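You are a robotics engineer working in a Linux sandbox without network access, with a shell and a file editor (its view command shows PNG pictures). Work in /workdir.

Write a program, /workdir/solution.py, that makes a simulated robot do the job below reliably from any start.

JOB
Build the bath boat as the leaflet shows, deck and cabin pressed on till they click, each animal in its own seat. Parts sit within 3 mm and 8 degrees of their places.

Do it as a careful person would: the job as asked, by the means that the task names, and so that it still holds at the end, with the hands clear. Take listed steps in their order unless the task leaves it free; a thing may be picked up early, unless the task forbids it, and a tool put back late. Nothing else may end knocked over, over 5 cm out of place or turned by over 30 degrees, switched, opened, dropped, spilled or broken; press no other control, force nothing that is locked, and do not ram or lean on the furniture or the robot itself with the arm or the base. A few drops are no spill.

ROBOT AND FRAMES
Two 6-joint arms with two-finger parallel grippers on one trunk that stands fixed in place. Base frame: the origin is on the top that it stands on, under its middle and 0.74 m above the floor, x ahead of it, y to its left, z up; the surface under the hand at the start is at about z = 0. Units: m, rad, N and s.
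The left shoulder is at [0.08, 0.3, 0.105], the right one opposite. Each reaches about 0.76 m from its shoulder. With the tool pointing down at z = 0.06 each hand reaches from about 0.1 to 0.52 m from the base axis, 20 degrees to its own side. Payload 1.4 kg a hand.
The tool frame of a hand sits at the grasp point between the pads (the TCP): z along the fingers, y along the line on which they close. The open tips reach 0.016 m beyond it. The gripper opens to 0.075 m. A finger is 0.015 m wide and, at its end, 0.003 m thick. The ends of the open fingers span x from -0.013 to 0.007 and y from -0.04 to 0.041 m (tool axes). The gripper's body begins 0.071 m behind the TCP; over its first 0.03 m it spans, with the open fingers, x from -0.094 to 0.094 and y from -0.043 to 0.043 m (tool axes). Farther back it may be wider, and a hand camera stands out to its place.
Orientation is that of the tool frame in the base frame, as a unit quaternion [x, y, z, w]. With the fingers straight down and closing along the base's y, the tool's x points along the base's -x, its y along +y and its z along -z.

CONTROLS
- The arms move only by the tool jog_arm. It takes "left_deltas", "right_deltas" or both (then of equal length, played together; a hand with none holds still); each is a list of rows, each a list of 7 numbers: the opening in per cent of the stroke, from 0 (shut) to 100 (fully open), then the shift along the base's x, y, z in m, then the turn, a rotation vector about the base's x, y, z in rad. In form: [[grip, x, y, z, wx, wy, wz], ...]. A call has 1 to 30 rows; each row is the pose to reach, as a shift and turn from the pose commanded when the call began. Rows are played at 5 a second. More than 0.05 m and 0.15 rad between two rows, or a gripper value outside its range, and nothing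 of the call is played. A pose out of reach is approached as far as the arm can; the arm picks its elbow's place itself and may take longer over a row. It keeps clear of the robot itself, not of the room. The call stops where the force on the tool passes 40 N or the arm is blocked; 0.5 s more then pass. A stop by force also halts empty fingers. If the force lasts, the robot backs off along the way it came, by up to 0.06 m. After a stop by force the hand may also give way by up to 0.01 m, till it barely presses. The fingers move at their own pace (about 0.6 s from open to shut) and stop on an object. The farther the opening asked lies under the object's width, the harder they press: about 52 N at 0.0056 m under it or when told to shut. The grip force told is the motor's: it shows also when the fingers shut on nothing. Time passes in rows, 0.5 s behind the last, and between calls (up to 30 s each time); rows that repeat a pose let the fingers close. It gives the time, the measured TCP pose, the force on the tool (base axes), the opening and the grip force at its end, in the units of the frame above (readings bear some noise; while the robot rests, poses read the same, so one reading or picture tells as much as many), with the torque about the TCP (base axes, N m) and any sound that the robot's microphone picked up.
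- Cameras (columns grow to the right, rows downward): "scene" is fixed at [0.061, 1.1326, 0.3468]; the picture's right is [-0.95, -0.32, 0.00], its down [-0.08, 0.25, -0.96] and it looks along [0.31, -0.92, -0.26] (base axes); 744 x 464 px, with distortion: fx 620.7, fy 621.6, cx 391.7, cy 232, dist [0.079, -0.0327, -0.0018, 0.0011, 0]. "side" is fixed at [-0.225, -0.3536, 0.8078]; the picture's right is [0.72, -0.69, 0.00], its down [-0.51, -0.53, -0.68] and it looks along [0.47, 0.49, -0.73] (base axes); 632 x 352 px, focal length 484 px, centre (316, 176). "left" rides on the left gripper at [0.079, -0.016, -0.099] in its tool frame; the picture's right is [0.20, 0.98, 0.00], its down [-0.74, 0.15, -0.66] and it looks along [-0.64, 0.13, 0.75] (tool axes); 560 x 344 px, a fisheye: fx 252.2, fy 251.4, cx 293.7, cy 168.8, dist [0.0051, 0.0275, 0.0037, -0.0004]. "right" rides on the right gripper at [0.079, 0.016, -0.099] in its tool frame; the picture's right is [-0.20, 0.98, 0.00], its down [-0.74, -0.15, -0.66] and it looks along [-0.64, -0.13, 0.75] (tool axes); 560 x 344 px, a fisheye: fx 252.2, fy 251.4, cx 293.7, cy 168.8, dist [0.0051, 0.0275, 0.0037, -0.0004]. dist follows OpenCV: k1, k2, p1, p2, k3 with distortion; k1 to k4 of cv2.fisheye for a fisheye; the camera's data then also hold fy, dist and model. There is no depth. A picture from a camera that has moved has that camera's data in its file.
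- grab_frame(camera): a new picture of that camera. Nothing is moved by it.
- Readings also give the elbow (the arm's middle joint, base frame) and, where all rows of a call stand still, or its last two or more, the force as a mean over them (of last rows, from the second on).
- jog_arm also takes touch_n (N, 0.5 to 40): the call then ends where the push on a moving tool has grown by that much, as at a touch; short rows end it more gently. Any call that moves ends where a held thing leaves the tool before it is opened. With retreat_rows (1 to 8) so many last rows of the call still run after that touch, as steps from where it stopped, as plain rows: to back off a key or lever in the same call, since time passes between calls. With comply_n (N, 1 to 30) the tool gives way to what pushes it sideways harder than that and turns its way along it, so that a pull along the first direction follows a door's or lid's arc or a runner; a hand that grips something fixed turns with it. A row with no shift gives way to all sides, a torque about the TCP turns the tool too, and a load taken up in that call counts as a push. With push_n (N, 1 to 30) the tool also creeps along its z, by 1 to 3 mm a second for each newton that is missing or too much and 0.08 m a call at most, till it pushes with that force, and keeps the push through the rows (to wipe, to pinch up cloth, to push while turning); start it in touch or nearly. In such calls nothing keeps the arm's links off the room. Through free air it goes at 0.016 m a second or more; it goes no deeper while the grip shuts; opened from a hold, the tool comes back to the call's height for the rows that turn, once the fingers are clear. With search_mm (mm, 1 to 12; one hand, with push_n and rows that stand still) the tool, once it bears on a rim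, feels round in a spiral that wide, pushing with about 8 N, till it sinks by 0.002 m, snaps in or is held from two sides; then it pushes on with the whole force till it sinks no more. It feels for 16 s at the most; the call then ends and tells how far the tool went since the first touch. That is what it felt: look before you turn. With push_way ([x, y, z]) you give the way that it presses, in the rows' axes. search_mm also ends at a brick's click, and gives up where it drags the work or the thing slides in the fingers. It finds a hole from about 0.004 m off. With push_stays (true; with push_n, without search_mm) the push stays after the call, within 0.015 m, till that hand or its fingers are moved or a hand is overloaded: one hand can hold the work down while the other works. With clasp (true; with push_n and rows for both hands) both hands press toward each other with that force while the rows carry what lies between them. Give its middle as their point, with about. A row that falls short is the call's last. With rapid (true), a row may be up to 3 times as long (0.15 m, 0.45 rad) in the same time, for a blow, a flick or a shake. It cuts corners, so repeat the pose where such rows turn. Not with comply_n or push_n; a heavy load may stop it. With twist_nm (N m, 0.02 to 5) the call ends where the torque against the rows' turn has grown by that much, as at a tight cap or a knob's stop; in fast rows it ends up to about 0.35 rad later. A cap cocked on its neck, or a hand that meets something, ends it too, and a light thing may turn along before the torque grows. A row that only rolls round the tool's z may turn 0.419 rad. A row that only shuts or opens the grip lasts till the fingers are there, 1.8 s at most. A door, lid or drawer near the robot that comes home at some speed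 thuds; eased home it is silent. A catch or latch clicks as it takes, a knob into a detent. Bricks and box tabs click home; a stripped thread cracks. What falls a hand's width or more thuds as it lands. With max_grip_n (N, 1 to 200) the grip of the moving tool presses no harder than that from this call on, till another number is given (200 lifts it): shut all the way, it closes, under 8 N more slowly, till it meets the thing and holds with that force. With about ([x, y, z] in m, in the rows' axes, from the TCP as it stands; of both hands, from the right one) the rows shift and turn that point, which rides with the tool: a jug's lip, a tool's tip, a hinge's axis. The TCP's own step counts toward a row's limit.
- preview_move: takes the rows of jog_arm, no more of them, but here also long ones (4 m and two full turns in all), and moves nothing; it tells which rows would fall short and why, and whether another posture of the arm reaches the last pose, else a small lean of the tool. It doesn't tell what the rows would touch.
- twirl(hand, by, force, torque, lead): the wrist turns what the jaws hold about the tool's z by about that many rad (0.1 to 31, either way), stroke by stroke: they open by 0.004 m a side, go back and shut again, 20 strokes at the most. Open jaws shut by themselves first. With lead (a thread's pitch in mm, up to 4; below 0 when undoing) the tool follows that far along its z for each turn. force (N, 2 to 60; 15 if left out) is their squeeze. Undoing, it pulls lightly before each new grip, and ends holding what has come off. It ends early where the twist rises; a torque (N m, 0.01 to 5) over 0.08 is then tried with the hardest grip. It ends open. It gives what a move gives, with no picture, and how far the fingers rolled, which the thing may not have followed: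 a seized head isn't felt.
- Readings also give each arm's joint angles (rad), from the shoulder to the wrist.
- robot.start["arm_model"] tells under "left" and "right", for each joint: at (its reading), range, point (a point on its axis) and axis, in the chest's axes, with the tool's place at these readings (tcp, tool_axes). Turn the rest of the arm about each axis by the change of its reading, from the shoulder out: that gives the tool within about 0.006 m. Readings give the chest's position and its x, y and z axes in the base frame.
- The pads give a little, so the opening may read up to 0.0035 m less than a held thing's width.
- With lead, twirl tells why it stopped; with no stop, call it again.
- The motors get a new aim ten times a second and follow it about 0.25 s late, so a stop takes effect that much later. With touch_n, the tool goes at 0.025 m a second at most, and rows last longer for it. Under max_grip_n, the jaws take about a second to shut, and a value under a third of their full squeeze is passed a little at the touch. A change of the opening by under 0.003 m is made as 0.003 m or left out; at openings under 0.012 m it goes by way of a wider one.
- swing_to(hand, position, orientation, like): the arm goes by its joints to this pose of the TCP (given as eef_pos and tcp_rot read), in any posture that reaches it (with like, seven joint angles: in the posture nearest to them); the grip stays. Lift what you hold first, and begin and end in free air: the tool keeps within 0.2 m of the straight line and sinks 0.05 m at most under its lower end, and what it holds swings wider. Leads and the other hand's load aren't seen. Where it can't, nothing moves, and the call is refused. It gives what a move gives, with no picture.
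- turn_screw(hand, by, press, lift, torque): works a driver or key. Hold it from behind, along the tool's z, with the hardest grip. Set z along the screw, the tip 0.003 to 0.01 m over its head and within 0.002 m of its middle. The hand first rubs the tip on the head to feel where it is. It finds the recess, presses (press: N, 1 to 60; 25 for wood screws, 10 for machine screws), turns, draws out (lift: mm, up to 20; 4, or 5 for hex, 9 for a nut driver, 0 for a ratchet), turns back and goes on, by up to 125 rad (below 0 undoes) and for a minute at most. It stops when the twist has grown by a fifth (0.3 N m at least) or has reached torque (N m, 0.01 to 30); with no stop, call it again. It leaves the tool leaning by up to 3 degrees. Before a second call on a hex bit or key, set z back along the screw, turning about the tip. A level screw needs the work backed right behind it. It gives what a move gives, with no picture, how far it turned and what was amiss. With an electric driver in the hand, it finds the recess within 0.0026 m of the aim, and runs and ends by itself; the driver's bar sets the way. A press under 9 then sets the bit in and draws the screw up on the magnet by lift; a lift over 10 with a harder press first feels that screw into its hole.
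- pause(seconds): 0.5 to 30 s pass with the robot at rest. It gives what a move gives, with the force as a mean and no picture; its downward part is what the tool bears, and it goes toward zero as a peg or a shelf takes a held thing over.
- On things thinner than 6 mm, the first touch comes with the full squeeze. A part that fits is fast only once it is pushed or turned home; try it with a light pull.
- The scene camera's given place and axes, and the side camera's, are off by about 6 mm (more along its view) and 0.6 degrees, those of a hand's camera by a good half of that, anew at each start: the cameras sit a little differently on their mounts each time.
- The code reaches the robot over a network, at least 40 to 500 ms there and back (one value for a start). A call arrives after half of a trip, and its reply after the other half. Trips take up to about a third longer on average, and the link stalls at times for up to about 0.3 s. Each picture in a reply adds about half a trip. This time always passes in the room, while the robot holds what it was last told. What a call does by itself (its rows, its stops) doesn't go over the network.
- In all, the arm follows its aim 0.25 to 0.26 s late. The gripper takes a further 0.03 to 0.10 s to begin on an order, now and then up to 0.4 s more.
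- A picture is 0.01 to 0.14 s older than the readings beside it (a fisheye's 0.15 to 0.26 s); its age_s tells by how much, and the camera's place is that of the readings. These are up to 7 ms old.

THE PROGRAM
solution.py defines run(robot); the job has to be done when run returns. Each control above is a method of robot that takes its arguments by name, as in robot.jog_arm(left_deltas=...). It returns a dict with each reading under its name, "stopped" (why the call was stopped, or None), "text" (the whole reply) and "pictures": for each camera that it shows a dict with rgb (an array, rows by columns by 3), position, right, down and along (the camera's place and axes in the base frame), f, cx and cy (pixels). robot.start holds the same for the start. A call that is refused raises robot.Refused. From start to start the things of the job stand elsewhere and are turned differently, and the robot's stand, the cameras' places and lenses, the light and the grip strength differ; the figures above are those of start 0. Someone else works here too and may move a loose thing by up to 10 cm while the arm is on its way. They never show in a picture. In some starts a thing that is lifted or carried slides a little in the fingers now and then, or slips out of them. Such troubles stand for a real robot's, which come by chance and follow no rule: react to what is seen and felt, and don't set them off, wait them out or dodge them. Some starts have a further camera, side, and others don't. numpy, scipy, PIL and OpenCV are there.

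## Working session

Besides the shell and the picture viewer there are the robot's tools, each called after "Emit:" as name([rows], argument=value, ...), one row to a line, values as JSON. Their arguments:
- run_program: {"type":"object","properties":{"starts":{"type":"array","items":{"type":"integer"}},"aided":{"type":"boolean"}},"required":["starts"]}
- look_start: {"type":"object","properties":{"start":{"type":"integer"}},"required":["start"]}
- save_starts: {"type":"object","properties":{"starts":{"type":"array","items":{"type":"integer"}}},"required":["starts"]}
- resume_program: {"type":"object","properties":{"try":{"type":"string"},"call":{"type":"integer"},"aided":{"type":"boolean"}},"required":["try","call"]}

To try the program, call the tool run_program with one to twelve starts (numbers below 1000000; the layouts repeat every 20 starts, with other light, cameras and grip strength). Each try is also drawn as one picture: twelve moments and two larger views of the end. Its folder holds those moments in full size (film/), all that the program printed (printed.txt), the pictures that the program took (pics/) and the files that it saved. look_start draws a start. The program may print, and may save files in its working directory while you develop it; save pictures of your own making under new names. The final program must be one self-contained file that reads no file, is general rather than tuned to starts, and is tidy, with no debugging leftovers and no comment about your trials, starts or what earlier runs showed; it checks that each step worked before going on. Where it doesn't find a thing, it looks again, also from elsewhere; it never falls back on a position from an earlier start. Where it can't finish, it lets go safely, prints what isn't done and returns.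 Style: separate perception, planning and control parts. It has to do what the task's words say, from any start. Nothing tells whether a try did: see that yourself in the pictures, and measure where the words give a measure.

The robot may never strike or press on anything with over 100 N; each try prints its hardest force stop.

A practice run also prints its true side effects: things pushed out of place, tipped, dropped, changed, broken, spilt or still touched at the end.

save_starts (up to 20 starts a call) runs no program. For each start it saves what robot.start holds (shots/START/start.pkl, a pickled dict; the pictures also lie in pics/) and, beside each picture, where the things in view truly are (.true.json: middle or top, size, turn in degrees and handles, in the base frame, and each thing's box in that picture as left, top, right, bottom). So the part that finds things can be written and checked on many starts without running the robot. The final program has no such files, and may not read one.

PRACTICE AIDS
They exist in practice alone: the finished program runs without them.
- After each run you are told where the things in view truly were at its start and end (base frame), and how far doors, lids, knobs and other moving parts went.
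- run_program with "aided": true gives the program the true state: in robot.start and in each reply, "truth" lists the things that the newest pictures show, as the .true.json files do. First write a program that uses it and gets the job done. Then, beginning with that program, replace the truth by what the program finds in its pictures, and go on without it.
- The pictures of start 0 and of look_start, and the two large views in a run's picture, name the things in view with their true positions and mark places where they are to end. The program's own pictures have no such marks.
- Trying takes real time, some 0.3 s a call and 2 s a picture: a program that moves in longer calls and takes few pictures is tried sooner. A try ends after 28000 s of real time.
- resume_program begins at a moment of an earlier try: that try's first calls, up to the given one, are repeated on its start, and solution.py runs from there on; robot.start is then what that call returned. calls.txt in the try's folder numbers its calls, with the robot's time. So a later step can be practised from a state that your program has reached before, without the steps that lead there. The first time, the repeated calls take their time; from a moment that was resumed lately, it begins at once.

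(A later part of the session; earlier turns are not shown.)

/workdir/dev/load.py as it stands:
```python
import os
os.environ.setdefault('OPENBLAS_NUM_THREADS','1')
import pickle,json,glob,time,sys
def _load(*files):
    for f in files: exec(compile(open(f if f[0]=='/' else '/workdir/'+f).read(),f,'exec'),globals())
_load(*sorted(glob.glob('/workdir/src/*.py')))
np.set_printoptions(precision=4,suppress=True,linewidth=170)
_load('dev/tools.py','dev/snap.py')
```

```bash
cd /workdir; cat src/50_driver.py src/46_scout.py src/26_job.py src/24_robot.py
```

```text
# ======================================================================================
# Control: the motors
# ======================================================================================


class Setback(Exception):
    """Something didn't go as planned; the step is taken up again from what is then seen."""


class Driver:
    """Moves the arms through joint readings, commanding each joint ahead by its friction."""

    LAG = np.array([7, 17, 13, 10, 13, 10]) / 1000
    RUN_UP = np.array([9, 20, 18, 18, 12, 9]) / 1000  # how far a joint must run to stop as expected

    def __init__(self, robot, world):
        self.robot, self.world = robot, world
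        self.commands = {side: arm.joints for side, arm in world.arms.items()}
        self.grips = dict.fromkeys(SIDES, 100.0)
        self.ways = {side: np.zeros(6) for side in SIDES}  # the way in which each joint is driven
        self.runs = {side: np.ones(6) for side in SIDES}  # the same in the last approach
        self.practice = dict.fromkeys(SIDES, 0)  # how many approaches were made in this posture
        self.reply, self.heard = robot.start, ""

    def look(self, camera):
        return self.world.observe(camera, self.robot.grab_frame(camera=camera)["pictures"][camera])

    def push_on(self, arm):
        """The force with which a resting tool presses down."""
        return self.reply.get(arm.side + "_mean force", self.reply[arm.side + "_wrist_force"])[2]

    def send(self, arm, commands):
        """Play joint commands; a stop before their end is a setback."""
        if np.isnan(commands).any():
            raise Setback("a pose is out of reach")
        rows = [self.commands[arm.side]]
        for command in commands:
            rows += list(self._steps(arm.sign, rows[-1], command))
        for begin in range(1, len(rows), 20):
            tools = ideal_tool(arm.sign, np.array(rows[begin - 1:begin + 20]))
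            deltas = np.c_[np.full(len(tools) - 1, self.grips[arm.side]), difference(tools[1:], tools[0])]
            self.reply = self.robot.jog_arm(**{arm.side + "_deltas": deltas.tolist()})
            self.heard += str(self.reply.get("heard", ""))
            self.commands[arm.side] = rows[begin + len(deltas) - 1]
            joints, fell_short = World.joints_in(self.reply, arm.side), "out of reach" in self.reply["text"]
            if self.reply["stopped"]:
                self.commands[arm.side] = joints
            elif fell_short:
                self.commands[arm.side] = joints + np.clip(self.commands[arm.side] - joints, -self.LAG, self.LAG)
            self.world.read(self.reply, self.commands)
            if arm.held and arm.width < arm.grip - 3 * MM:
                raise Setback(f"the {arm.held.name} has slipped out")
            if self.reply["stopped"]:
                raise Setback(f"the {arm.side} arm was stopped")
            if fell_short and np.abs(rows[begin + len(deltas) - 1] - self.commands[arm.side]).max() > 0.02:
                raise Setback(f"the {arm.side} arm fell short")

    @staticmethod
    def _steps(sign, start, end):
        for count in itertools.count(2):
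            rows = np.linspace(start, end, count)
            tools = ideal_tool(sign, rows)
            steps = difference(tools[1:], tools[:-1])
            if norm(steps[:, :3]).max() < 0.042 and norm(steps[:, 3:]).max() < 0.125:
                return rows[1:]

    def follow(self, arm, rows):
        """Move through rows of readings."""
        ways, commands = self.ways[arm.side], []
        for step, row in zip(np.diff(rows, axis=0, prepend=arm.joints[None]), rows):
            ways[:] = np.where(np.abs(step) > 1e-4, np.sign(step), ways)
            commands.append(row + ways * self.LAG)
        self.send(arm, commands + commands[-1:])

    def travel(self, arm, goal, floor):
        """Go to a posture round all that is in the way. Tells whether there was a way."""
        room = Room.as_it_is(self.world, arm)
        for margin in (0.02, 0.012, 0.006) if np.isfinite(goal).all() else ():
            route = room.route(arm.joints, goal, floor * margin / 0.02, margin)
            if route is not None:
                self.practice[arm.side] = 0
                self.follow(arm, np.concatenate([np.linspace(a, b, int(norm((b - a) * JOINT_PACE) / 0.04) + 2)[1:]
                                                 for a, b in zip(route, route[1:])]))
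                return True
        return False

    @staticmethod
    def line(arm, start, end, shares, ways):
        """The readings that take the tool along a straight line."""
        step = difference(end, start)
        return np.array([arm.fine_joints_for(nudge(start, share * step), ways) for share in shares])

    def glide(self, arm, end):
        """Move the tool in a straight line from where it is."""
        count = int(norm(end[:3, 3] - arm.frame[:3, 3]) / 0.007) + 2
        shares = np.r_[0, 0.02, np.linspace(0, 1, count)[1:]]
        rows = self.line(arm, arm.frame, end, shares, arm.drive)
        self.follow(arm, (rows - np.outer(1 - shares, rows[0] - arm.joints))[1:])

    def approach(self, arm, start, end, straight=0.0, learn=True):
        """Ease from `start` to `end`, each joint running one way, and learn from where it stops.

        Joints that have little to do take a run-up, which is over `straight` before the end.
        """
        side, length = arm.side, norm(end[:3, 3] - start[:3, 3])
        rates = (arm.joints_for(end) - arm.joints_for(start)) / length
        self.runs[side] = ways = np.where(np.abs(rates) > 0.15, np.sign(rates), self.runs[side])
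        times = np.linspace(0, 1, int(length / 0.007) + 7)
        shares = times ** 2 * (3 - 2 * times)
        rows = self.line(arm, start, end, shares, ways)
        run_up = np.maximum(self.RUN_UP - ways * (rows[-1] - rows[0]), 0)
        rows -= np.outer(np.maximum(1 - shares / (1 - straight / length), 0), ways * run_up)
        rows = ways * np.minimum.accumulate((ways * rows)[::-1])[::-1]
        count = int(norm(start[:3, 3] - arm.frame[:3, 3]) / 0.008) + 1
        back = self.line(arm, arm.frame, start, np.arange(1, count) / count, -ways).reshape(-1, 6)
        self.ways[side] = ways.copy()
        lead = ways * self.LAG
        self.send(arm, [*(back - lead * (np.abs(rates) > 0.15)), rows[0] - lead, rows[0] - lead,
                        rows[0] + lead / 2, *(rows[1:] + lead), rows[-1] + lead])
        if learn:
            self.practice[side] += 1
            overrun = np.clip(arm.joints - rows[-1], -0.015, 0.015)
            note("overrun", (overrun * 1000).round(), ways, show6(joint_twists(arm.sign, arm.links) @ overrun))
            self.commands[side] = self.commands[side] + overrun * max(1 / self.practice[side], 0.4)

    def carry_on(self, arm, start, end):
        """Go on along the line of the last approach, into touch or not."""
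        ways = self.runs[arm.side]
        count = int(norm(end[:3, 3] - start[:3, 3]) / 0.002) + 2
        rows = self.line(arm, start, end, np.r_[np.linspace(0, 1, count)[1:], 1, 1], ways)
        self.send(arm, rows + ways * self.LAG)

    def relax(self, arm):
        """Stop pressing, and stay."""
        self.ways[arm.side] = np.zeros(6)
        self.send(arm, np.linspace(self.commands[arm.side], arm.joints, 3)[1:])

    def set_fingers(self, arm, width):
        self.grips[arm.side] = float(np.clip(100 * width / STROKE, 0, 100))
        self.send(arm, [self.commands[arm.side]])
# ======================================================================================
# Planning: where to look and where to wait
# ======================================================================================

SAFE_HEIGHT = 0.1  # a hand above this clears every loose part, known or not


def random_postures(count, low, high):
    """Joints with the bearing, shoulder, elbow, outward lean, side lean and roll within bounds."""
    joints = RANDOM.uniform(low, high, (count, 6))
    joints[:, 3] = np.pi - joints[:, 1] - joints[:, 2] - joints[:, 3]
    joints[:, 4] += np.pi / 2
    return joints[np.isfinite(strain(joints))]


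def in_the_clear(world, room, joints):
    """Whether postures are fit to stay in: high enough, over the table and away from all things."""
    over_table = world.table.inside(room.arm.links_at(joints)[:, 6, :3, 3]) > 0
    return (room.heights(joints) > SAFE_HEIGHT) & over_table & (room.clearance(joints) > 0.02)


def waiting_postures(world, arm, other_links):
    """Folded postures that suit the other arm's next posture, those that leave most room first."""
    room = Room.as_it_is(world, arm)
    room.avoid(other_links)
    joints = np.r_[random_postures(400, (-2.0, -0.6, 1.7, 0, -0.1, -0.3), (2.0, -0.2, 2.3, 0.5, 0.1, 0.3)),
                   random_postures(200, (-2.3, -0.2, 1.0, 0, -0.1, -0.3), (0.5, 0.5, 2.0, 0.5, 0.1, 0.3))]
    joints = joints[in_the_clear(world, room, joints)]
    places = arm.links_at(joints)[:, 3:, :3, 3]
    inward = np.max(-arm.sign * places[..., 1], 1) + 0.15 * np.max(places[..., 0], 1)
    return joints[np.argsort(inward + 0.1 * norm((joints - arm.joints) * JOINT_PACE))]


class Scout:
    """Keeps track of the ground that is still to be looked over, and chooses viewpoints."""

    def __init__(self, world):
        self.world = world
        x, y = np.meshgrid(np.arange(-0.24, 0.85, 0.03), np.arange(-1.05, 1.06, 0.03))
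        spots = np.c_[x.ravel(), y.ravel(), np.full(x.size, 0.015)]
        self.spots = spots[in_work_zone(spots)]
        self.need = np.ones(len(self.spots))
        self.eyes = []  # whence the pictures were taken

    def renew(self, around=None):
        """Make all ground worth another look, most of all around a point."""
        self.need = np.ones(len(self.spots))
        if around is not None:
            self.need += 12 * np.exp(-norm((self.spots - around)[:, :2]) / 0.08)

    def take_in(self, look):
        self.eyes.append(look.view.pose[:3, 3])
        sharpness = self._sharpness(look.view, carry(invert(look.view.pose), self.spots))
        if self.world.missing:
            shown = Backdrop(look.view, self.world.bodies()).shows(self.spots)
            self.need *= 1 - 0.75 * sharpness * np.where(shown, 1, 0.3)

    @staticmethod
    def _sharpness(view, points):
        """How well points in a camera's frame would show, from 0 to 1."""
        scale = view.focal[0] / np.maximum(norm(points), 0.01) * MM
        return view.shows(view.project(points), 25) * (points[..., 2] > 0) * np.clip(2 * scale - 0.7, 0, 1)

    def next_views(self):
        """Views of the ground that most needs it, and of the unsure sightings of missing parts."""
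        world = self.world
        likely = (world.table.inside(self.spots) > -0.06) & (world.table.before_wall(self.spots) > 0)
        wanted = [world.whole_mesh(part) for part in world.missing]
        guesses = [guess.frame[:3, 3] for guess in world.guesses if guess.mesh in wanted]
        return self.views_of(np.concatenate([self.spots[likely], np.reshape(guesses, (-1, 3))]),
                             np.r_[self.need[likely], np.full(len(guesses), 25)])

    def views_of(self, points, weights, arms=None):
        """Arms with postures from which weighted points show well, each with its worth, best first."""
        views = []
        for arm in arms or [arm for arm in self.world.arms.values() if arm.held is None]:
            camera = self.world.cameras[arm.side]
            joints = random_postures(1500, (-2.4, -0.5, 0.7, -0.2, -0.5, -1.8), (2.4, 0.9, 2.2, 0.8, 0.5, 1.8))
            tools = arm.links_at(joints)[:, 6]
            level = np.abs(tools[:, 2, 3] - SAFE_HEIGHT - 0.08) < 0.06
            joints, eyes = joints[level], tools[level] @ camera.local
            seen, novelty = carry(invert(eyes), points), norm(eyes[:, None, :3, 3] - self.eyes[-4:]).min(1)
            fingers = Backdrop(camera.view, [(gripper_mesh(STROKE), camera.view.pose @ invert(camera.local))])
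            worth = (self._sharpness(camera.view, seen) * fingers.locate(seen)[2]) @ weights
            worth *= np.minimum(novelty / 0.1, 1) / (1 + 0.6 * norm((joints - arm.joints) * JOINT_PACE))
            best = np.argsort(-worth)[:60]
            best = best[in_the_clear(self.world, Room.as_it_is(self.world, arm), joints[best])]
            views += [(worth[k], arm, joints[k]) for k in best]
        return sorted(views, key=lambda view: -view[0])
# ======================================================================================
# Models: the job
# ======================================================================================

ROUND = 0


@dataclasses.dataclass(eq=False)
class Design:
    """A part as the leaflet shows it. Lengths are in mm."""

    name: str
    mesh: Mesh
    base: str = None  # the part that takes it
    seat: tuple = (0, 0, 0)  # where it sits on that part
    entry: float = 0  # how far over its seat it meets that part, if it is out of line
    turns: int = 1  # in how many ways it can be turned in its seat
    clicks: bool = False


FUNNEL = funnel_mesh()
STEPS = [
    Design("hull", hull_mesh()),
    Design("ballast", ballast_mesh(), "hull", (9.1, 0, 4.1), 6, 2),
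    Design("wheel", wheel_mesh(), "hull", (-107.6, 0, 7.1), 13, 2),
    Design("deck", deck_mesh(), "hull", (0, 0, 35), 5, clicks=True),
    Design("hood", hood_mesh(), "deck", (-107.1, 0, 9.3), 14, 2),
    Design("cabin", cabin_mesh(), "deck", (-38.2, 0, 9.3), 10, 2, clicks=True),
    Design("roof", roof_mesh(), "cabin", (0, 0, 26.8), 6.6, 2),
    Design("aft funnel", FUNNEL, "roof", (-22.1, 0, 10.8), 12.4, ROUND),
    Design("fore funnel", FUNNEL, "roof", (22.1, 0, 10.8), 12.4, ROUND),
    Design("mast", mast_mesh(), "roof", (0, 0, 10.8), 12.4),
    Design("lifebuoy", lifebuoy_mesh(), "deck", (107, 0, 9.3), 16, ROUND),
    Design("lion", lion_mesh(), "deck", (*SEATS["lion"], 9.3), 6.7),
    Design("giraffe", giraffe_mesh(), "deck", (*SEATS["giraffe"], 9.3), 6.7),
    Design("fox", fox_mesh(), "deck", (*SEATS["fox"], 9.3), 6.7),
]
LEAFLET = Design("leaflet", leaflet_mesh())

# ======================================================================================
# Models: the robot
# ======================================================================================

SIDES = {"left": 1, "right": -1}
UPPER_ARM, FOREARM, ELBOW_RISE, WRIST_DROP = 0.264, 0.245, 0.06, 0.074
WRIST_TO_TOOL = np.array([0.044, 0, 0.1663])
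JOINT_LOW = np.array([-2.583, -1.535, 0.035, -1.535, 0.035, -2.059])
JOINT_HIGH = np.array([3.019, 2.059, 3.054, 1.535, 3.106, 2.059])
SAFE_LOW = np.array([-2.5, -1.0, 0.55, -1.43, 0.4, -1.95])
SAFE_HIGH = np.array([2.5, 1.95, 2.85, 1.47, 2.75, 1.95])
STROKE = 0.075
FINGER_TIP = 0.0157

FINGER_SECTIONS = [  # z, front and back x, inner and outer y at the front, inner y at the back
    (-56.7, 4.8, -80, 3.8, 25.3, 3.8), (-50.2, 4.8, -65.7, 3.2, 25.1, 3.8),
    (-11.2, 6.7, -29.2, 0.7, 7.1, 0.6), (15.7, 6.1, -5.5, -0.1, 2.7, -0.2)]


def finger_mesh(sign):
    return Mesh([loft([[(back, sign * heel, z), (front, sign * inner, z), (front, sign * outer, z),
                        (back, sign * (heel + outer) / 2, z)]
                       for z, front, back, inner, outer, heel in FINGER_SECTIONS], BLACK)])


FINGERS = [finger_mesh(sign) for sign in BOTH]
PALM = Mesh([], [prism(rectangle(-94, 4, -64, 64), -84, -54, BLACK),
                 rod((-44, 0, -84), (-44, 0, -195), (31, 31), BLACK)])
HAND_SPACE = Mesh([], [prism(rectangle(-94, 100, -64, 64), -125, -50, BLACK), *PALM.vague,
                       prism(rectangle(-65, 8, -64, 64), -50, 16, BLACK)])
LINKS = [
    Mesh([], [prism(centred(76, 204), -110, -100, BLACK), rod((0, 0, -105), (0, 0, -35), (42, 36), BLACK)]),
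    Mesh([], [prism(centred(90, 76, 10), -40, 35, BLACK)]),
    Mesh([], [prism(centred(62, 62), 0, 200, WHITE), prism(centred(74, 74), 200, 298, BLACK)]),
    Mesh([], [prism(rectangle(50, 220, -28, 28), 32, 88, WHITE), prism(centred(90, 74, 15), -30, 92, BLACK)]),
    Mesh([], [prism(centred(66, 70), -35, 33, BLACK), rod((25, 0, -74), (98, 0, -74), (35, 35), BLACK)]),
]
SHOULDER_SPACE = Mesh([], [*LINKS[0].vague, rod((0, 0, -40), (0, 0, 130), (75, 90), BLACK, 12)])
POST = Mesh([], [rod((0, 0, 0), (0, 0, 45), (52, 52), WHITE), rod((0, 0, 45), (0, 0, 100), (42, 30), BLACK),
                 rod((0, 0, 80), (-175, 0, 560), (22, 22), BLACK)])


@functools.lru_cache(8)
def gripper_mesh(width):
    return Mesh([placed(mesh.solids[0], np.eye(3), (0, sign * width / 2 / MM, 0))
                 for mesh, sign in zip(FINGERS, BOTH)])


def foot_of(sign):
    return shift(0.06, 0.3 * sign, 0.105)


def link_frames(sign, q):
    """The frames of an ideal arm's foot, five links and tool, stacked on the third-last axis."""
    q = np.moveaxis(np.asarray(q), -1, 0)
    steps = [pose(rot_z(-sign * q[0])), pose(rot_y(q[1]), (0.02, 0, 0)),
             pose(rot_y(q[2] - np.pi / 2), (0, 0, UPPER_ARM)),
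             pose(rot_y(q[3] - np.pi / 2), (FOREARM, 0, ELBOW_RISE)),
             pose(rot_x(sign * (q[4] - np.pi / 2)), (0, 0, -WRIST_DROP)),
             pose(rot_z(sign * q[5])) @ pose(DOWN) @ pose(None, WRIST_TO_TOOL)]
    foot = np.broadcast_to(foot_of(sign), steps[0].shape)
    return np.stack(list(itertools.accumulate(steps, np.matmul, initial=foot)), -3)


def ideal_tool(sign, q):
    return link_frames(sign, q)[..., 6, :, :]


def ideal_joints(sign, tool):
    """The joints that take an ideal arm's tool to a pose; NaN where it is too far."""
    wrist = tool[..., :3, 3] - tool[..., :3, :3] @ WRIST_TO_TOOL - foot_of(sign)[:3, 3]
    bearing = np.arctan2(wrist[..., 1], wrist[..., 0])
    turn = rot_z(-bearing) @ tool[..., :3, :3] @ DOWN
    pitch = np.arctan2(turn[..., 0, 2], turn[..., 2, 2])
    out = norm(wrist[..., :2]) - 0.02 + WRIST_DROP * np.sin(pitch)
    up = wrist[..., 2] + WRIST_DROP * np.cos(pitch)
    lower_arm = math.hypot(FOREARM, ELBOW_RISE)
    cosine = (out ** 2 + up ** 2 - UPPER_ARM ** 2 - lower_arm ** 2) / (2 * UPPER_ARM * lower_arm)
    bend = np.arccos(np.where(np.abs(cosine) < 1, cosine, np.nan))
    shoulder = np.arctan2(out, up) - np.arctan2(lower_arm * np.sin(bend),
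                                                UPPER_ARM + lower_arm * cosine)
    elbow = bend + math.atan2(ELBOW_RISE, FOREARM)
    return np.stack([-sign * bearing, shoulder, elbow, wrap(pitch + np.pi - shoulder - elbow),
                     np.pi / 2 - sign * np.arcsin(np.clip(turn[..., 1, 2], -1, 1)),
                     sign * np.arctan2(turn[..., 1, 0], turn[..., 1, 1])], -1)


def joint_twists(sign, frames):
    """How each joint moves and turns the tool: a 6 x 6 matrix with a column for each."""
    axes = np.array([-sign * frames[1, :3, 2], frames[2, :3, 1], frames[3, :3, 1],
                     frames[4, :3, 1], sign * frames[5, :3, 0], -sign * frames[6, :3, 2]])
    pivots = frames[[1, 2, 3, 4, 5, 5], :3, 3]
    return np.c_[np.cross(axes, frames[6, :3, 3] - pivots), axes].T


def gravity_torques(sign, q):
    """The torque (N m) that the arm's own weight puts on each joint."""
    frames = link_frames(sign, q)
    twists, tool = joint_twists(sign, frames), frames[6, :3, 3]
    shoulder, elbow, forearm_end, wrist = frames[2:6, :3, 3]
    loads = [((shoulder + elbow) / 2, 1.4), ((elbow + forearm_end) / 2, 1.0),
             ((forearm_end + wrist) / 2, 0.45), (wrist, 0.4), (carry(frames[6], (-0.03, 0, -0.1)), 0.8)]
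    torques = np.zeros(6)
    for last, (centre, mass) in enumerate(loads, 2):
        weight = -9.81 * mass * UP
        torques[:last] += (np.r_[weight, np.cross(centre - tool, weight)] @ twists)[:last]
    return torques
```

```bash
cd /workdir; cat src/36_world.py
```

```text
# ======================================================================================
# Perception: the world as the cameras show it
# ======================================================================================


def joints_read(sign, angles, position):
    """The joints as read, sharpened by the finer reading of the tool's position."""
    joints = np.delete(angles, 2)
    frames = link_frames(sign, joints)
    moves = joint_twists(sign, frames)[:3]
    gap = position - frames[6, :3, 3]
    return joints + moves.T @ np.linalg.solve(moves @ moves.T + 0.02 * np.eye(3), gap)


def table_colour(view):
    """The bluest of the pale colours that cover much of the work zone."""
    pixels = np.stack(np.meshgrid(np.arange(0, view.width, 5), np.arange(0, view.height, 5)), -1)
    colours = cv2.blur(view.rgb, (5, 5))[::5, ::5]
    ground = ground_points(view, view.rays(pixels) @ view.pose[:3, :3].T, 0)
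    colours = colours[view.shows(pixels) & in_work_zone(ground) & (colours.mean(-1) > 45)]
    tints = colour_features(colours / 128)[:, :2]
    blueness = tints[:, 1] - tints[:, 0]
    company = cKDTree(tints).query_ball_point(tints, 0.006, return_length=True) * (blueness < 0.2)
    tint = tints[np.argmax(np.where(company > 0.25 * company.max(), blueness, -1))]
    for _ in range(8):
        alike = norm(tints - tint) < 0.012
        tint = tints[alike].mean(0)
    return colours[alike].mean(0) / colours[alike].mean() * np.percentile(colours[alike].mean(1), 60)


class Camera(Node):
    def __init__(self, belief, picture, arm=None):
        seen_from = View(picture).pose
        if arm is None:
            super().__init__(belief, None, seen_from, spread(8, 0.7))
        else:
            self.mount = invert(ideal_tool(arm.sign, arm.joints)) @ seen_from
            super().__init__(belief, arm, self.mount, spread(3.5, 0.35))
        self.white, self.pictures, self.view = None, 0, None

    def doubt_at(self, point):
        """How far off a thing at this point may seem, from the doubt about the camera alone."""
        return self.belief.doubt(lever(np.eye(3), point - self.frame[:3, 3]) @ self.jacobian())

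    def develop(self, picture):
        self.view = view = View(picture)
        if self.parent is not None:
            arm = self.parent
            joints = ideal_joints(arm.sign, view.pose @ invert(self.mount))
            if np.all(np.abs(joints - arm.joints) < 0.1):
                arm.read(joints, arm.drive)
        view.pose = self.frame
        if self.white is None:
            self.white = table_colour(view)
        view.colour = view.rgb / self.white
        self.pictures += 1
        return view


class Thing(Node):
    """A part: loose on the table, held by an arm, or sitting on another part."""

    def __init__(self, belief, design):
        super().__init__(belief, None, np.eye(4), spread(0, 0))
        self.design, self.name, self.mesh = design, design.name, design.mesh
        self.found = False
        self.touched = False  # whether a hand, or what it holds, may be moving it
        self.denials = 0  # how many pictures in a row have spoken against it
        self.repeats = 0  # how many pictures have shown it sitting in the fingers as it does now
        self.forget_turns()

    def forget_turns(self):
        self.turn_votes = np.zeros(12 // (self.design.turns or 12))
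        self.turn_views = np.zeros((1, 3))  # whence its turns were compared, scaled by sharpness

    @property
    def root(self):
        return self.parent.root if isinstance(self.parent, Thing) else self

    @property
    def loose(self):
        return self.found and self.parent is None

    @property
    def held(self):
        return isinstance(self.parent, ArmModel)

    @property
    def seated(self):
        return isinstance(self.parent, Thing)

    @property
    def upright(self):
        return self.frame[2, 2] > 0.97

    def play(self, millimetres, degrees):
        """The covariance of a chance movement, which keeps an upright thing on the table."""
        if self.held:
            arm = lever(self.parent.frame[:3, :3], self.frame[:3, 3] - self.parent.frame[:3, 3])
            return arm @ spread(millimetres * np.array([1, 0.1, 1]), degrees * np.array([0.3, 1.5, 0.3])) @ arm.T
        if self.loose and not self.touched and self.frame[2, 2] > 0.999 and abs(self.frame[2, 3]) < 1 * MM:
            return spread((millimetres, millimetres, 0), (0, 0, degrees))
        return spread(millimetres, degrees)

    def lay(self, millimetres, degrees):
        """Take it that the thing has come to rest upright on the table."""
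        self.hand_to(None, 0)
        kept = np.eye(len(self.belief.cov))[self.span] * np.array([[1, 1, 0, 0, 0, 1]]).T
        self.belief.restate(self.span, kept, lying(millimetres, degrees))
        self.local = pose(rot_z(heading(self.local)), self.local[:3, 3] * [1, 1, 0])
        self.touched = False

    def lose(self):
        self.hand_to(None, 0)
        self.found = self.touched = False


@dataclasses.dataclass(eq=False)
class Guess:
    """Something that has been sighted, but not often or well enough to be relied on."""

    mesh: Mesh
    frame: np.ndarray
    evidence: float = 0.0
    best: float = 0.0


@functools.lru_cache(4)
def joined(members):
    """One mesh for several parts, given as pairs of a mesh and its flattened pose in the first."""
    def moved(kind):
        return [placed(solid, np.reshape(at, (4, 4))[:3, :3], np.reshape(at, (4, 4))[:3, 3] / MM)
                for mesh, at in members for solid in getattr(mesh, kind)]
    return members[0][0] if len(members) == 1 else Mesh(moved("solids"), moved("vague"))


class World:
    """The arms, the cameras and the things, kept up to date from readings and pictures."""

    def __init__(self, start):
        self.belief = Belief()
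        self.arms = {side: ArmModel(self.belief, side, self.joints_in(start, side), start[side + "_width"])
                     for side in SIDES}
        self.cameras = {name: Camera(self.belief, picture, self.arms.get(name))
                        for name, picture in start["pictures"].items()}
        self.parts = {design.name: Thing(self.belief, design) for design in STEPS}
        self.leaflet = Thing(self.belief, LEAFLET)
        self.table, self.guesses = TableMap(), []
        self.toppled = False  # whether parts are also looked for lying on their sides

    @staticmethod
    def joints_in(reply, side):
        return joints_read(SIDES[side], reply[side + "_joint angles"], reply[side + "_eef_pos"])

    def read(self, reply, commands):
        for side, arm in self.arms.items():
            joints = self.joints_in(reply, side)
            arm.read(joints, np.clip((commands[side] - joints) / 0.005, -1, 1))
            arm.width = reply[side + "_width"]

    def other(self, arm):
        return next(other for other in self.arms.values() if other is not arm)

    @property
    def things(self):
        return [thing for thing in (self.leaflet, *self.parts.values()) if thing.root.found]

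    @property
    def missing(self):
        return [part for part in self.parts.values() if not part.found]

    def group(self, root):
        return [root] + [part for part in self.parts.values() if part.root is root and part is not root]

    def whole_mesh(self, root):
        """The mesh of a part together with all that sits on it."""
        back = invert(root.frame)
        return joined(tuple((part.mesh, tuple((back @ part.frame).round(3).ravel() + 0.0))
                            for part in self.group(root)))

    def bodies(self, without=()):
        """Every known body as a mesh with its frame; leaving out an arm leaves out its fingers."""
        bodies = [(thing.mesh, thing.frame) for thing in self.things if thing not in without]
        for arm in self.arms.values():
            bodies += [*zip(LINKS, arm.links), (PALM, arm.frame)]
            bodies += [(mesh, arm.frame @ shift(y=sign * arm.width / 2))
                       for mesh, sign in zip(FINGERS, BOTH) if arm not in without]
        return bodies + [(POST, np.eye(4))]

    def observe(self, name, picture):
        """Take in a picture. Returns the fit of each thing that it bears out."""
        look = Look(self, self.cameras[name], picture)
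        self._forget_a_little(look.camera)
        if look.camera.pictures <= 8 and name in SIDES and self.arms[name].held is None:
            look.calibrate_mount()
        if not self.leaflet.found and name not in SIDES:
            look.find_leaflet()
        look.track()
        if self.missing:
            look.search()
        return look

    def _forget_a_little(self, camera):
        """Keep the belief open to correction, most of all while it rests on few pictures."""
        share = 0.015 + 0.15 / camera.pictures
        if camera.parent is not None:
            span = camera.parent.span
            self.belief.cov[span, span] += np.diag(share * ArmModel.DOUBT) ** 2
        for part in self.parts.values():
            if part.loose:
                part.loosen(part.play(0.15 + 3 * share, 0.1 + 3 * share))


class Look:
    """The work on one picture."""

    def __init__(self, world, camera, picture):
        self.world, self.camera, self.belief = world, camera, world.belief
        self.view = camera.develop(picture)
        self.fits = {}  # the things that the picture bears out
        self.denied = []  # the things that should show well, and don't
        self.rough = {}  # where things roughly show, in the camera's frame

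    def calibrate_mount(self):
        """Find how a hand's camera sits, from the empty fingers that it shows."""
        arm = self.camera.parent
        jacobian = Node.jacobian_against(arm, self.camera)
        fit = Fit(self.view, self.world.bodies([arm]), gripper_mesh(round(arm.width, 4)), arm.frame,
                  self.belief.doubt(jacobian))
        if fit.support > 0.35:
            self._update(jacobian, fit)

    def find_leaflet(self):
        fit = find_leaflet(self.view, self.world.bodies(), self.camera.doubt_at)
        if fit is not None:
            self._adopt(self.world.leaflet, fit)

    def track(self):
        """Fit every known thing in view; give up those that are plainly no longer there."""
        world = self.world
        sizes = {thing: self._size(thing) for thing in world.things}
        seen = sorted((thing for thing in sizes if sizes[thing] > 70),
                      key=lambda thing: (thing is world.leaflet, -sizes[thing]))
        self._align([thing for thing in seen if thing.root.loose and thing is not world.leaflet][:6])
        for root in dict.fromkeys(thing.root for thing in seen):
            members = [thing for thing in seen if thing.root is root]
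            if self._follow(members[0]) or self._recover(root, members[0]):
                for thing in members[1:]:
                    self._follow(thing)
            elif root.loose and not root.touched and root is not world.leaflet and members[0].denials > 2:
                root.lose()

    def _align(self, things):
        """If the camera's own pose is in doubt, first find roughly where all things show."""
        if len(things) > 1:
            first, prior = things[0], self._prior(things[0])
            if blur(self.view, first.mesh, first.frame, prior)[1] > 2:
                move = align(self.view, self.world.bodies(things),
                             [(thing.mesh, thing.frame) for thing in things], prior)
                self.rough = {thing: invert(self.view.pose) @ move @ thing.frame for thing in things}

    def _size(self, thing):
        _, _, shown, size = sighting(self.view, self.world.bodies([thing]), thing.mesh, thing.frame)
        return size * (shown[:INNER_POINTS].mean() > 0.15)

    def _prior(self, thing):
        return self.belief.doubt(thing.jacobian_against(self.camera))

    def _update(self, jacobian, fit, weight=1.0):
        self.belief.update(jacobian, *(weight * term for term in fit.measurement()))
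        self.view.pose = self.camera.frame

    def _follow(self, thing):
        """Fit a thing where it is believed to be."""
        others = self.world.bodies([thing])
        guess = self.view.pose @ self.rough[thing] if thing in self.rough else None
        fit = Fit(self.view, others, thing.mesh, thing.frame, self._prior(thing), guess)
        if guess is not None and not fit.good:
            fit = Fit(self.view, others, thing.mesh, thing.frame, fit.prior)
        if thing.root.held or thing.root.touched:
            fit = self._allow_for_shift(thing, fit)
        if fit.size > 250 and fit.fill > 0.1 and fit.shown > 0.5:
            fit = self._compare_turns(thing, fit)
        if fit.good:
            same_view = thing.parent is not None and thing.parent is self.camera.parent
            thing.repeats = (thing.repeats + 1) * same_view
            self._update(thing.jacobian_against(self.camera), fit, max(thing.repeats, 1) ** -2.0)
            self.fits[thing], thing.denials = fit, 0
        elif fit.plain:
            self.denied.append(thing)
            thing.denials += 1 if fit.fill > 0 else 3
        return fit.good

    def _allow_for_shift(self, thing, fit):
        """Loosen a thing that is being handled if the picture says that it has shifted."""
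        root = thing.root
        if any(other.root is root for other in self.fits):
            return fit
        play = root.play(2.5, min(4, 0.25 / root.mesh.radius))
        arm = lever(np.eye(3), thing.frame[:3, 3] - root.frame[:3, 3])
        wide = Fit(self.view, fit.others, thing.mesh, thing.frame, fit.prior + arm @ play @ arm.T,
                   fit.frame, (6, 3, 2))
        odds = wide.evidence(wide.prior) - wide.evidence(fit.prior)
        odds > 2 and note("shift", thing.name, round(odds, 1), round(fit.support, 2), round(wide.support, 2), show6(wide.step))
        if not wide.good or wide.support < fit.support - 0.02 or odds < (8 if root.held else 2):
            return fit
        root.loosen(play)
        root.repeats = 0
        return wide

    def _compare_turns(self, thing, fit):
        """A small part's outline says little about the way it faces: let its paints decide."""
        eye = unit(carry(invert(thing.frame), self.view.pose[:3, 3])) * fit.scale
        if (thing.design.turns == ROUND or thing.mesh.radius > 0.05
                or np.max(thing.turn_views @ eye) > 0.85 * fit.scale ** 2):
            return fit
        axis = np.r_[0, 0, 0, thing.frame[:3, 2]]
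        doubt = thing.play(1.5, 0) + np.outer(axis, axis) * (12 * DEG) ** 2
        turns = pose(rot_z(np.arange(len(thing.turn_votes)) * 30 * DEG))
        rivals = [Fit(self.view, fit.others, thing.mesh, frame, fit.prior + doubt, frame, (3, 2))
                  for frame in fit.frame @ turns]
        scores = np.array([rival.painted() + 0.5 * fit.size * rival.support for rival in rivals])
        thing.turn_votes += (scores - scores.max()) / (fit.size + 500)
        thing.turn_views = np.r_[thing.turn_views, [eye]]
        best = np.argmax(thing.turn_votes + 0.005 * np.eye(len(turns))[0])
        if best == 0 or not rivals[best].good:
            return fit
        note("turn", thing.name, best, thing.turn_votes.round(3))
        thing.local = thing.local @ turns[best]
        thing.turn_votes = np.roll(thing.turn_votes, -best)
        thing.turn_views = thing.turn_views @ turns[best, :3, :3]
        thing.loosen(doubt)
        return Fit(self.view, fit.others, thing.mesh, thing.frame, self._prior(thing), rivals[best].frame)

    def _recover(self, root, largest):
        """Fit a thing, with all that sits on it, that has shifted a little."""
        if root is self.world.leaflet:
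            return False
        play = root.play(6, min(12, 0.5 / root.mesh.radius))
        fit = Fit(self.view, self.world.bodies(self.world.group(root)), self.world.whole_mesh(root),
                  root.frame, self._prior(root) + play)
        if not fit.good or fit.shown < 0.3 or fit.support < 0.35:
            return False
        note("recovered", root.name, show6(fit.step))
        root.loosen(play)
        root.repeats = 0
        self._update(root.jacobian_against(self.camera), fit)
        self.fits[largest], largest.denials = fit, 0
        self.denied = [thing for thing in self.denied if thing is not largest]
        return True

    def search(self):
        """Look for the missing parts, and believe in those that have been sighted well enough."""
        world = self.world
        bodies = world.bodies()
        backdrop = Backdrop(self.view, bodies)
        world.table.take_in(backdrop, world.leaflet)
        meshes = {part: world.whole_mesh(part) for part in world.parts.values() if part.parent is None}
        wanted = {mesh: mesh.rests[:None if world.toppled and not part.found else 1]
                  for part, mesh in meshes.items()}
        search = Search(backdrop, bodies, lambda points: in_work_zone(points)
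                        & (world.table.before_wall(points) > -0.02), self.camera.doubt_at)
        unsighted = list(world.guesses)
        for fit in search.finds(wanted):
            guess = self._note(fit)
            unsighted = [other for other in unsighted if other is not guess]
            part = next((part for part in world.missing if meshes.get(part) is fit.mesh), None)
            needed = 2.2 if STEEL in fit.mesh.main_paints else 1.2
            if part and self.camera.parent and guess.evidence > needed and fit.weight > 0.5:
                self._adopt(part, fit)
                world.guesses.remove(guess)
        for guess in unsighted:
            _, _, shown, size = sighting(self.view, bodies, guess.mesh, guess.frame)
            guess.evidence -= (shown.mean() > 0.8) * min(size / 500, 1)
        world.guesses = [guess for guess in world.guesses if guess.evidence > 0]

    def _note(self, fit):
        """Add a sighting to the guess that it agrees with, or to a new one."""
        def apart(guess):
            return norm(guess.frame[:3, 3] - fit.frame[:3, 3]) + (guess.mesh is not fit.mesh)

        guess = min(self.world.guesses, key=apart, default=None)
        if guess is None or apart(guess) > 0.045:
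            guess = Guess(fit.mesh, fit.frame)
            self.world.guesses.append(guess)
        guess.evidence += fit.weight
        if fit.weight >= guess.best:
            guess.frame, guess.best = fit.frame, fit.weight
        return guess

    def _adopt(self, thing, fit):
        """Bring a newly found thing into the belief."""
        upright = fit.frame[2, 2] > 0.97
        frame = pose(rot_z(heading(fit.frame)), fit.frame[:3, 3] * [1, 1, 0]) if upright else fit.frame
        thing.put(None, frame, lying(30, 20) if upright else spread((30, 30, 1.5), 10))
        thing.found, thing.denials = True, 0
        thing.forget_turns()
        self.fits[thing] = Fit(self.view, self.world.bodies(self.world.group(thing)), fit.mesh, frame,
                               self._prior(thing), fit.frame, (3, 2))
        self._update(thing.jacobian_against(self.camera), self.fits[thing])
```

```bash
cd /workdir; cat dev/see.py dev/txt.py dev/log.py; cd dev; python3 txt.py 014 515 535; grep -n -A30 "== mast l w18" ../runs/014_start18/printed.txt | cut -c1-220
```

```text
# see.py RUN PART|- n1 n2 ... : belief after each picture; opts raw, sN (scale), cN (columns), zN (crop size)
from load import *
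r,part=sys.argv[1:3];ns=[int(a) for a in sys.argv[3:] if a.isdigit()];o={a[0]:float(a[1:]) for a in sys.argv[3:] if a[0] in 'scz'}
S=o.get('s',1.5 if part=='-' else 3);ims=[]
for n in ns:
    w,name,pic,truth=snap(r,n);k=w.observe(name,pic);b=w.bodies();v=k.view
    im=canvas(v,S) if 'raw' in sys.argv else overlay(v,b,range(len(w.things)),S)
    if part!='-':
        p=w.parts[[x for x in w.parts if x.startswith(part)][0]];im=crop_at(im,v.pixels(carry(p.frame,p.mesh.middle))*S,int(o.get('z',480)))
        f=k.fits.get(p);print(n,show6(difference(p.local,np.eye(4))),f and 'sup %.2f fill %.2f shown %.2f size %.0f sur %.1f'%(f.support,f.fill,f.shown,f.size,f.surprise))
    cv2.putText(im,str(n),(5,22),0,.7,(255,255,255),2);ims.append(im)
cv2.imwrite('v/a.png',tile(ims,int(o.get('c',min(len(ims),2 if part=='-' else 3)))))
# txt.py RUN [a b]: unusual lines of replies
from load import *
import re
L=pickle.load(open(run_dir(sys.argv[1])+'/log.pkl','rb'));a,b=(map(int,sys.argv[2:4]) if len(sys.argv)>2 else (0,9999))
for n,name,kw,r in L:
    if name=='jog_arm' and a<=n<=b:
        x=[l for l in r['text'].splitlines() if not l.startswith(("left_","right_","chest","time","left joints allow","right joints allow"))]
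        s=list(kw)[0].split('_')[0]
        if x or len(sys.argv)>2: print(n,s[0],len(kw[s+'_deltas']),r[s+'_eef_pos'],np.delete(r[s+'_joint angles'],2),r[s+'_wrist_force'],[l[:330] for l in x])
# log.py RUN [pattern to drop]: compact log
import sys,glob,re
d=sorted(glob.glob('/workdir/runs/%s*'%sys.argv[1]))[0];drop=sys.argv[2] if len(sys.argv)>2 else 'overrun|pick error|turn '
n='';out=[]
for l in open(d+'/printed.txt'):
    l=l.strip();m=re.match(r'#(\d+) \w t\d+ \S+ fits:\S*(.*)',l)
    if m:
        n=m[1];x=re.sub(r' NEW.*','',m[2]).replace(',leaflet','').replace(' DENIED leaflet','')
        if x: out.append('#'+n+x)
    elif l.startswith(('==','At ')): print('; '.join(out));out=['#'+n+' '+l]
    elif not re.search(drop,l): out.append(re.sub(r'(\]) \[[^]]*\]$',r'\1',l))
print('; '.join(out))
515 l 20 [0.0899, 0.1057, 0.0578] [ 1.555 -0.386  2.396  0.97   1.977  1.285] [0.6, 0.5, 1.7] []
516 l 2 [0.0792, 0.1061, 0.046] [ 1.569 -0.339  2.405  0.951  1.927  1.274] [1.1, -0.7, 0.6] []
518 l 11 [0.0788, 0.1058, 0.034] [ 1.567 -0.325  2.445  0.892  1.923  1.265] [1.9, 0.4, 1.3] []
519 l 11 [0.0786, 0.1033, 0.0256] [ 1.571 -0.305  2.47   0.848  1.927  1.279] [1.1, 1.1, 3.1] []
520 l 4 [0.0785, 0.1033, 0.0255] [ 1.573 -0.305  2.47   0.846  1.929  1.279] [0.8, -0.1, 7.6] []
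521 l 1 [0.0789, 0.1032, 0.0257] [ 1.569 -0.305  2.468  0.848  1.927  1.279] [0.5, -0.1, -0.4] []
522 l 12 [0.0578, 0.1089, 0.0923] [ 1.688 -0.389  2.251  1.176  1.941  1.408] [0.7, 0.0, -3.6] []
524 l 1 [0.0581, 0.109, 0.0925] [ 1.686 -0.389  2.25   1.178  1.941  1.408] [-0.3, 0.1, -1.6] []
525 l 20 [0.0919, 0.1222, 0.1204] [ 1.47  -0.37   2.126  1.236  1.475 -0.74 ] [-1.3, 0.3, 1.3] []
526 l 3 [0.0952, 0.113, 0.1124] [ 1.456 -0.33   2.131  1.215  1.447 -0.892] [-1.8, -0.4, 1.1] []
528 l 11 [0.0912, 0.1114, 0.1006] [ 1.473 -0.323  2.173  1.166  1.445 -0.871] [-0.1, 0.5, 1.9] []
530 l 18 [0.0822, 0.1037, 0.0416] [ 1.529 -0.265  2.372  0.892  1.463 -0.824] [0.5, 0.0, 1.5] []
532 l 2 [0.0822, 0.1041, 0.0412] [ 1.527 -0.269  2.375  0.89   1.461 -0.824] [-0.2, -1.8, 0.0] []
533 r 2 [-0.025, -0.6273, 0.1578] [-1.873  0.377  1.237  1.461  1.531  0.222] [-1.1, -3.7, 0.5] []
534 l 20 [0.0254, 0.0903, 0.1576] [ 1.44  -0.309  1.983  1.295  1.408  0.923] [-0.7, 1.9, -3.1] []
459:    == mast l w18 tilt20 r0.48 c3.5 via(0.08,0.11)
460-    #504 l t1018 0.2s fits:mas6,gir5,fox4,lea6
461-    overrun [ -1. -12.  15.  -9.  -1.  -4.] [ 1.  1.  1. -1.  1.  1.] [-0.3 0.8 1.4 | -0.3 -0.3 -0.2]
462-    #506 l t1021 0.2s fits:mas6,gir5,fox4,lea6
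463-    pick error [0.1 0.5 75.4 | 0.1 0.3 0.5]
464-    overrun [ -0.   7. -10.   7.  -2.  -0.] [ 1.  1.  1. -1.  1.  1.] [0.2 -0.4 -0.6 | 0.1 0.3 -0.0]
465-    #508 l t1026 0.7s fits:mas6,gir5,lea5
466-    pick error [0.5 0.1 1.8 | 0.3 0.0 0.2]
467-    overrun [  1.   6. -15.  15.   3.   2.] [ 1.  1.  1. -1.  1.  1.] [-0.3 -0.1 0.9 | 0.4 0.2 0.1]
468-    #511 l t1035 0.2s fits:mas6,gir5,lea5
469-    pick error [0.7 0.1 0.7 | 0.1 0.2 0.0]
470-    width 0.0168 0.0176
471-    #514 l t1039 0.2s fits:mas6,gir5
472-    in hand [0.3 -0.1 1.0 | -0.0 -0.1 -0.5]
473-    #517 l t1046 0.5s fits:mas6,hul5,hoo7,fox6,gir4
474-    overrun [ -1.   5.  10. -10.  -2.  -5.] [ 1.  1.  1. -1.  1.  1.] [0.0 1.2 -3.2 | 0.3 0.1 -0.2]
475-    put [0.1 -1.3 0.2 | -0.1 -0.2 0.2] 6.38
476-    #523 l t1060 0.2s fits:hul6,dec4,hoo5,mas6,fox6,gir5
477-    == mast l w7 tilt10 r0.19 c0.9
478-    #527 l t1068 0.3s fits:mas6,fox5,gir5
479-    overrun [ -9.  15. -12.   9.  -9.  -1.] [ 1.  1.  1. -1.  1.  1.] [0.2 -0.7 0.5 | 0.6 0.6 0.4]
480-    #529 l t1072 0.1s fits:mas6,fox5,gir5
481-    pick error [0.2 0.2 60.4 | 0.9 0.1 0.6]
482-    overrun [-1.  6. -5.  3.  4.  0.] [ 1.  1.  1. -1.  1.  1.] [0.7 -0.3 0.2 | 0.3 -0.2 0.1]
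483-    #531 l t1077 1.2s fits:fox6,gir5 DENIED mast LOST mast
484-At the mast: the mast isn't seen where it was.
485-    #535 l t1086 1.1s fits:hul5,hoo6,fox6,gir4
486-    #537 l t1091 1.2s fits:gir4,fox5
487-    #540 l t1100 1.0s fits:dec5,fox5
488-    #543 l t1109 1.1s fits:dec5,hoo6,hul6,cab8,roo4,fun8,fox5,gir8
489-    #545 l t1114 0.8s fits:dec5,fox4,lea8
```

```bash
cd /workdir/dev; python3 see.py 014 - 523 527 529 531 s1.6
```

```text
(no output)
```

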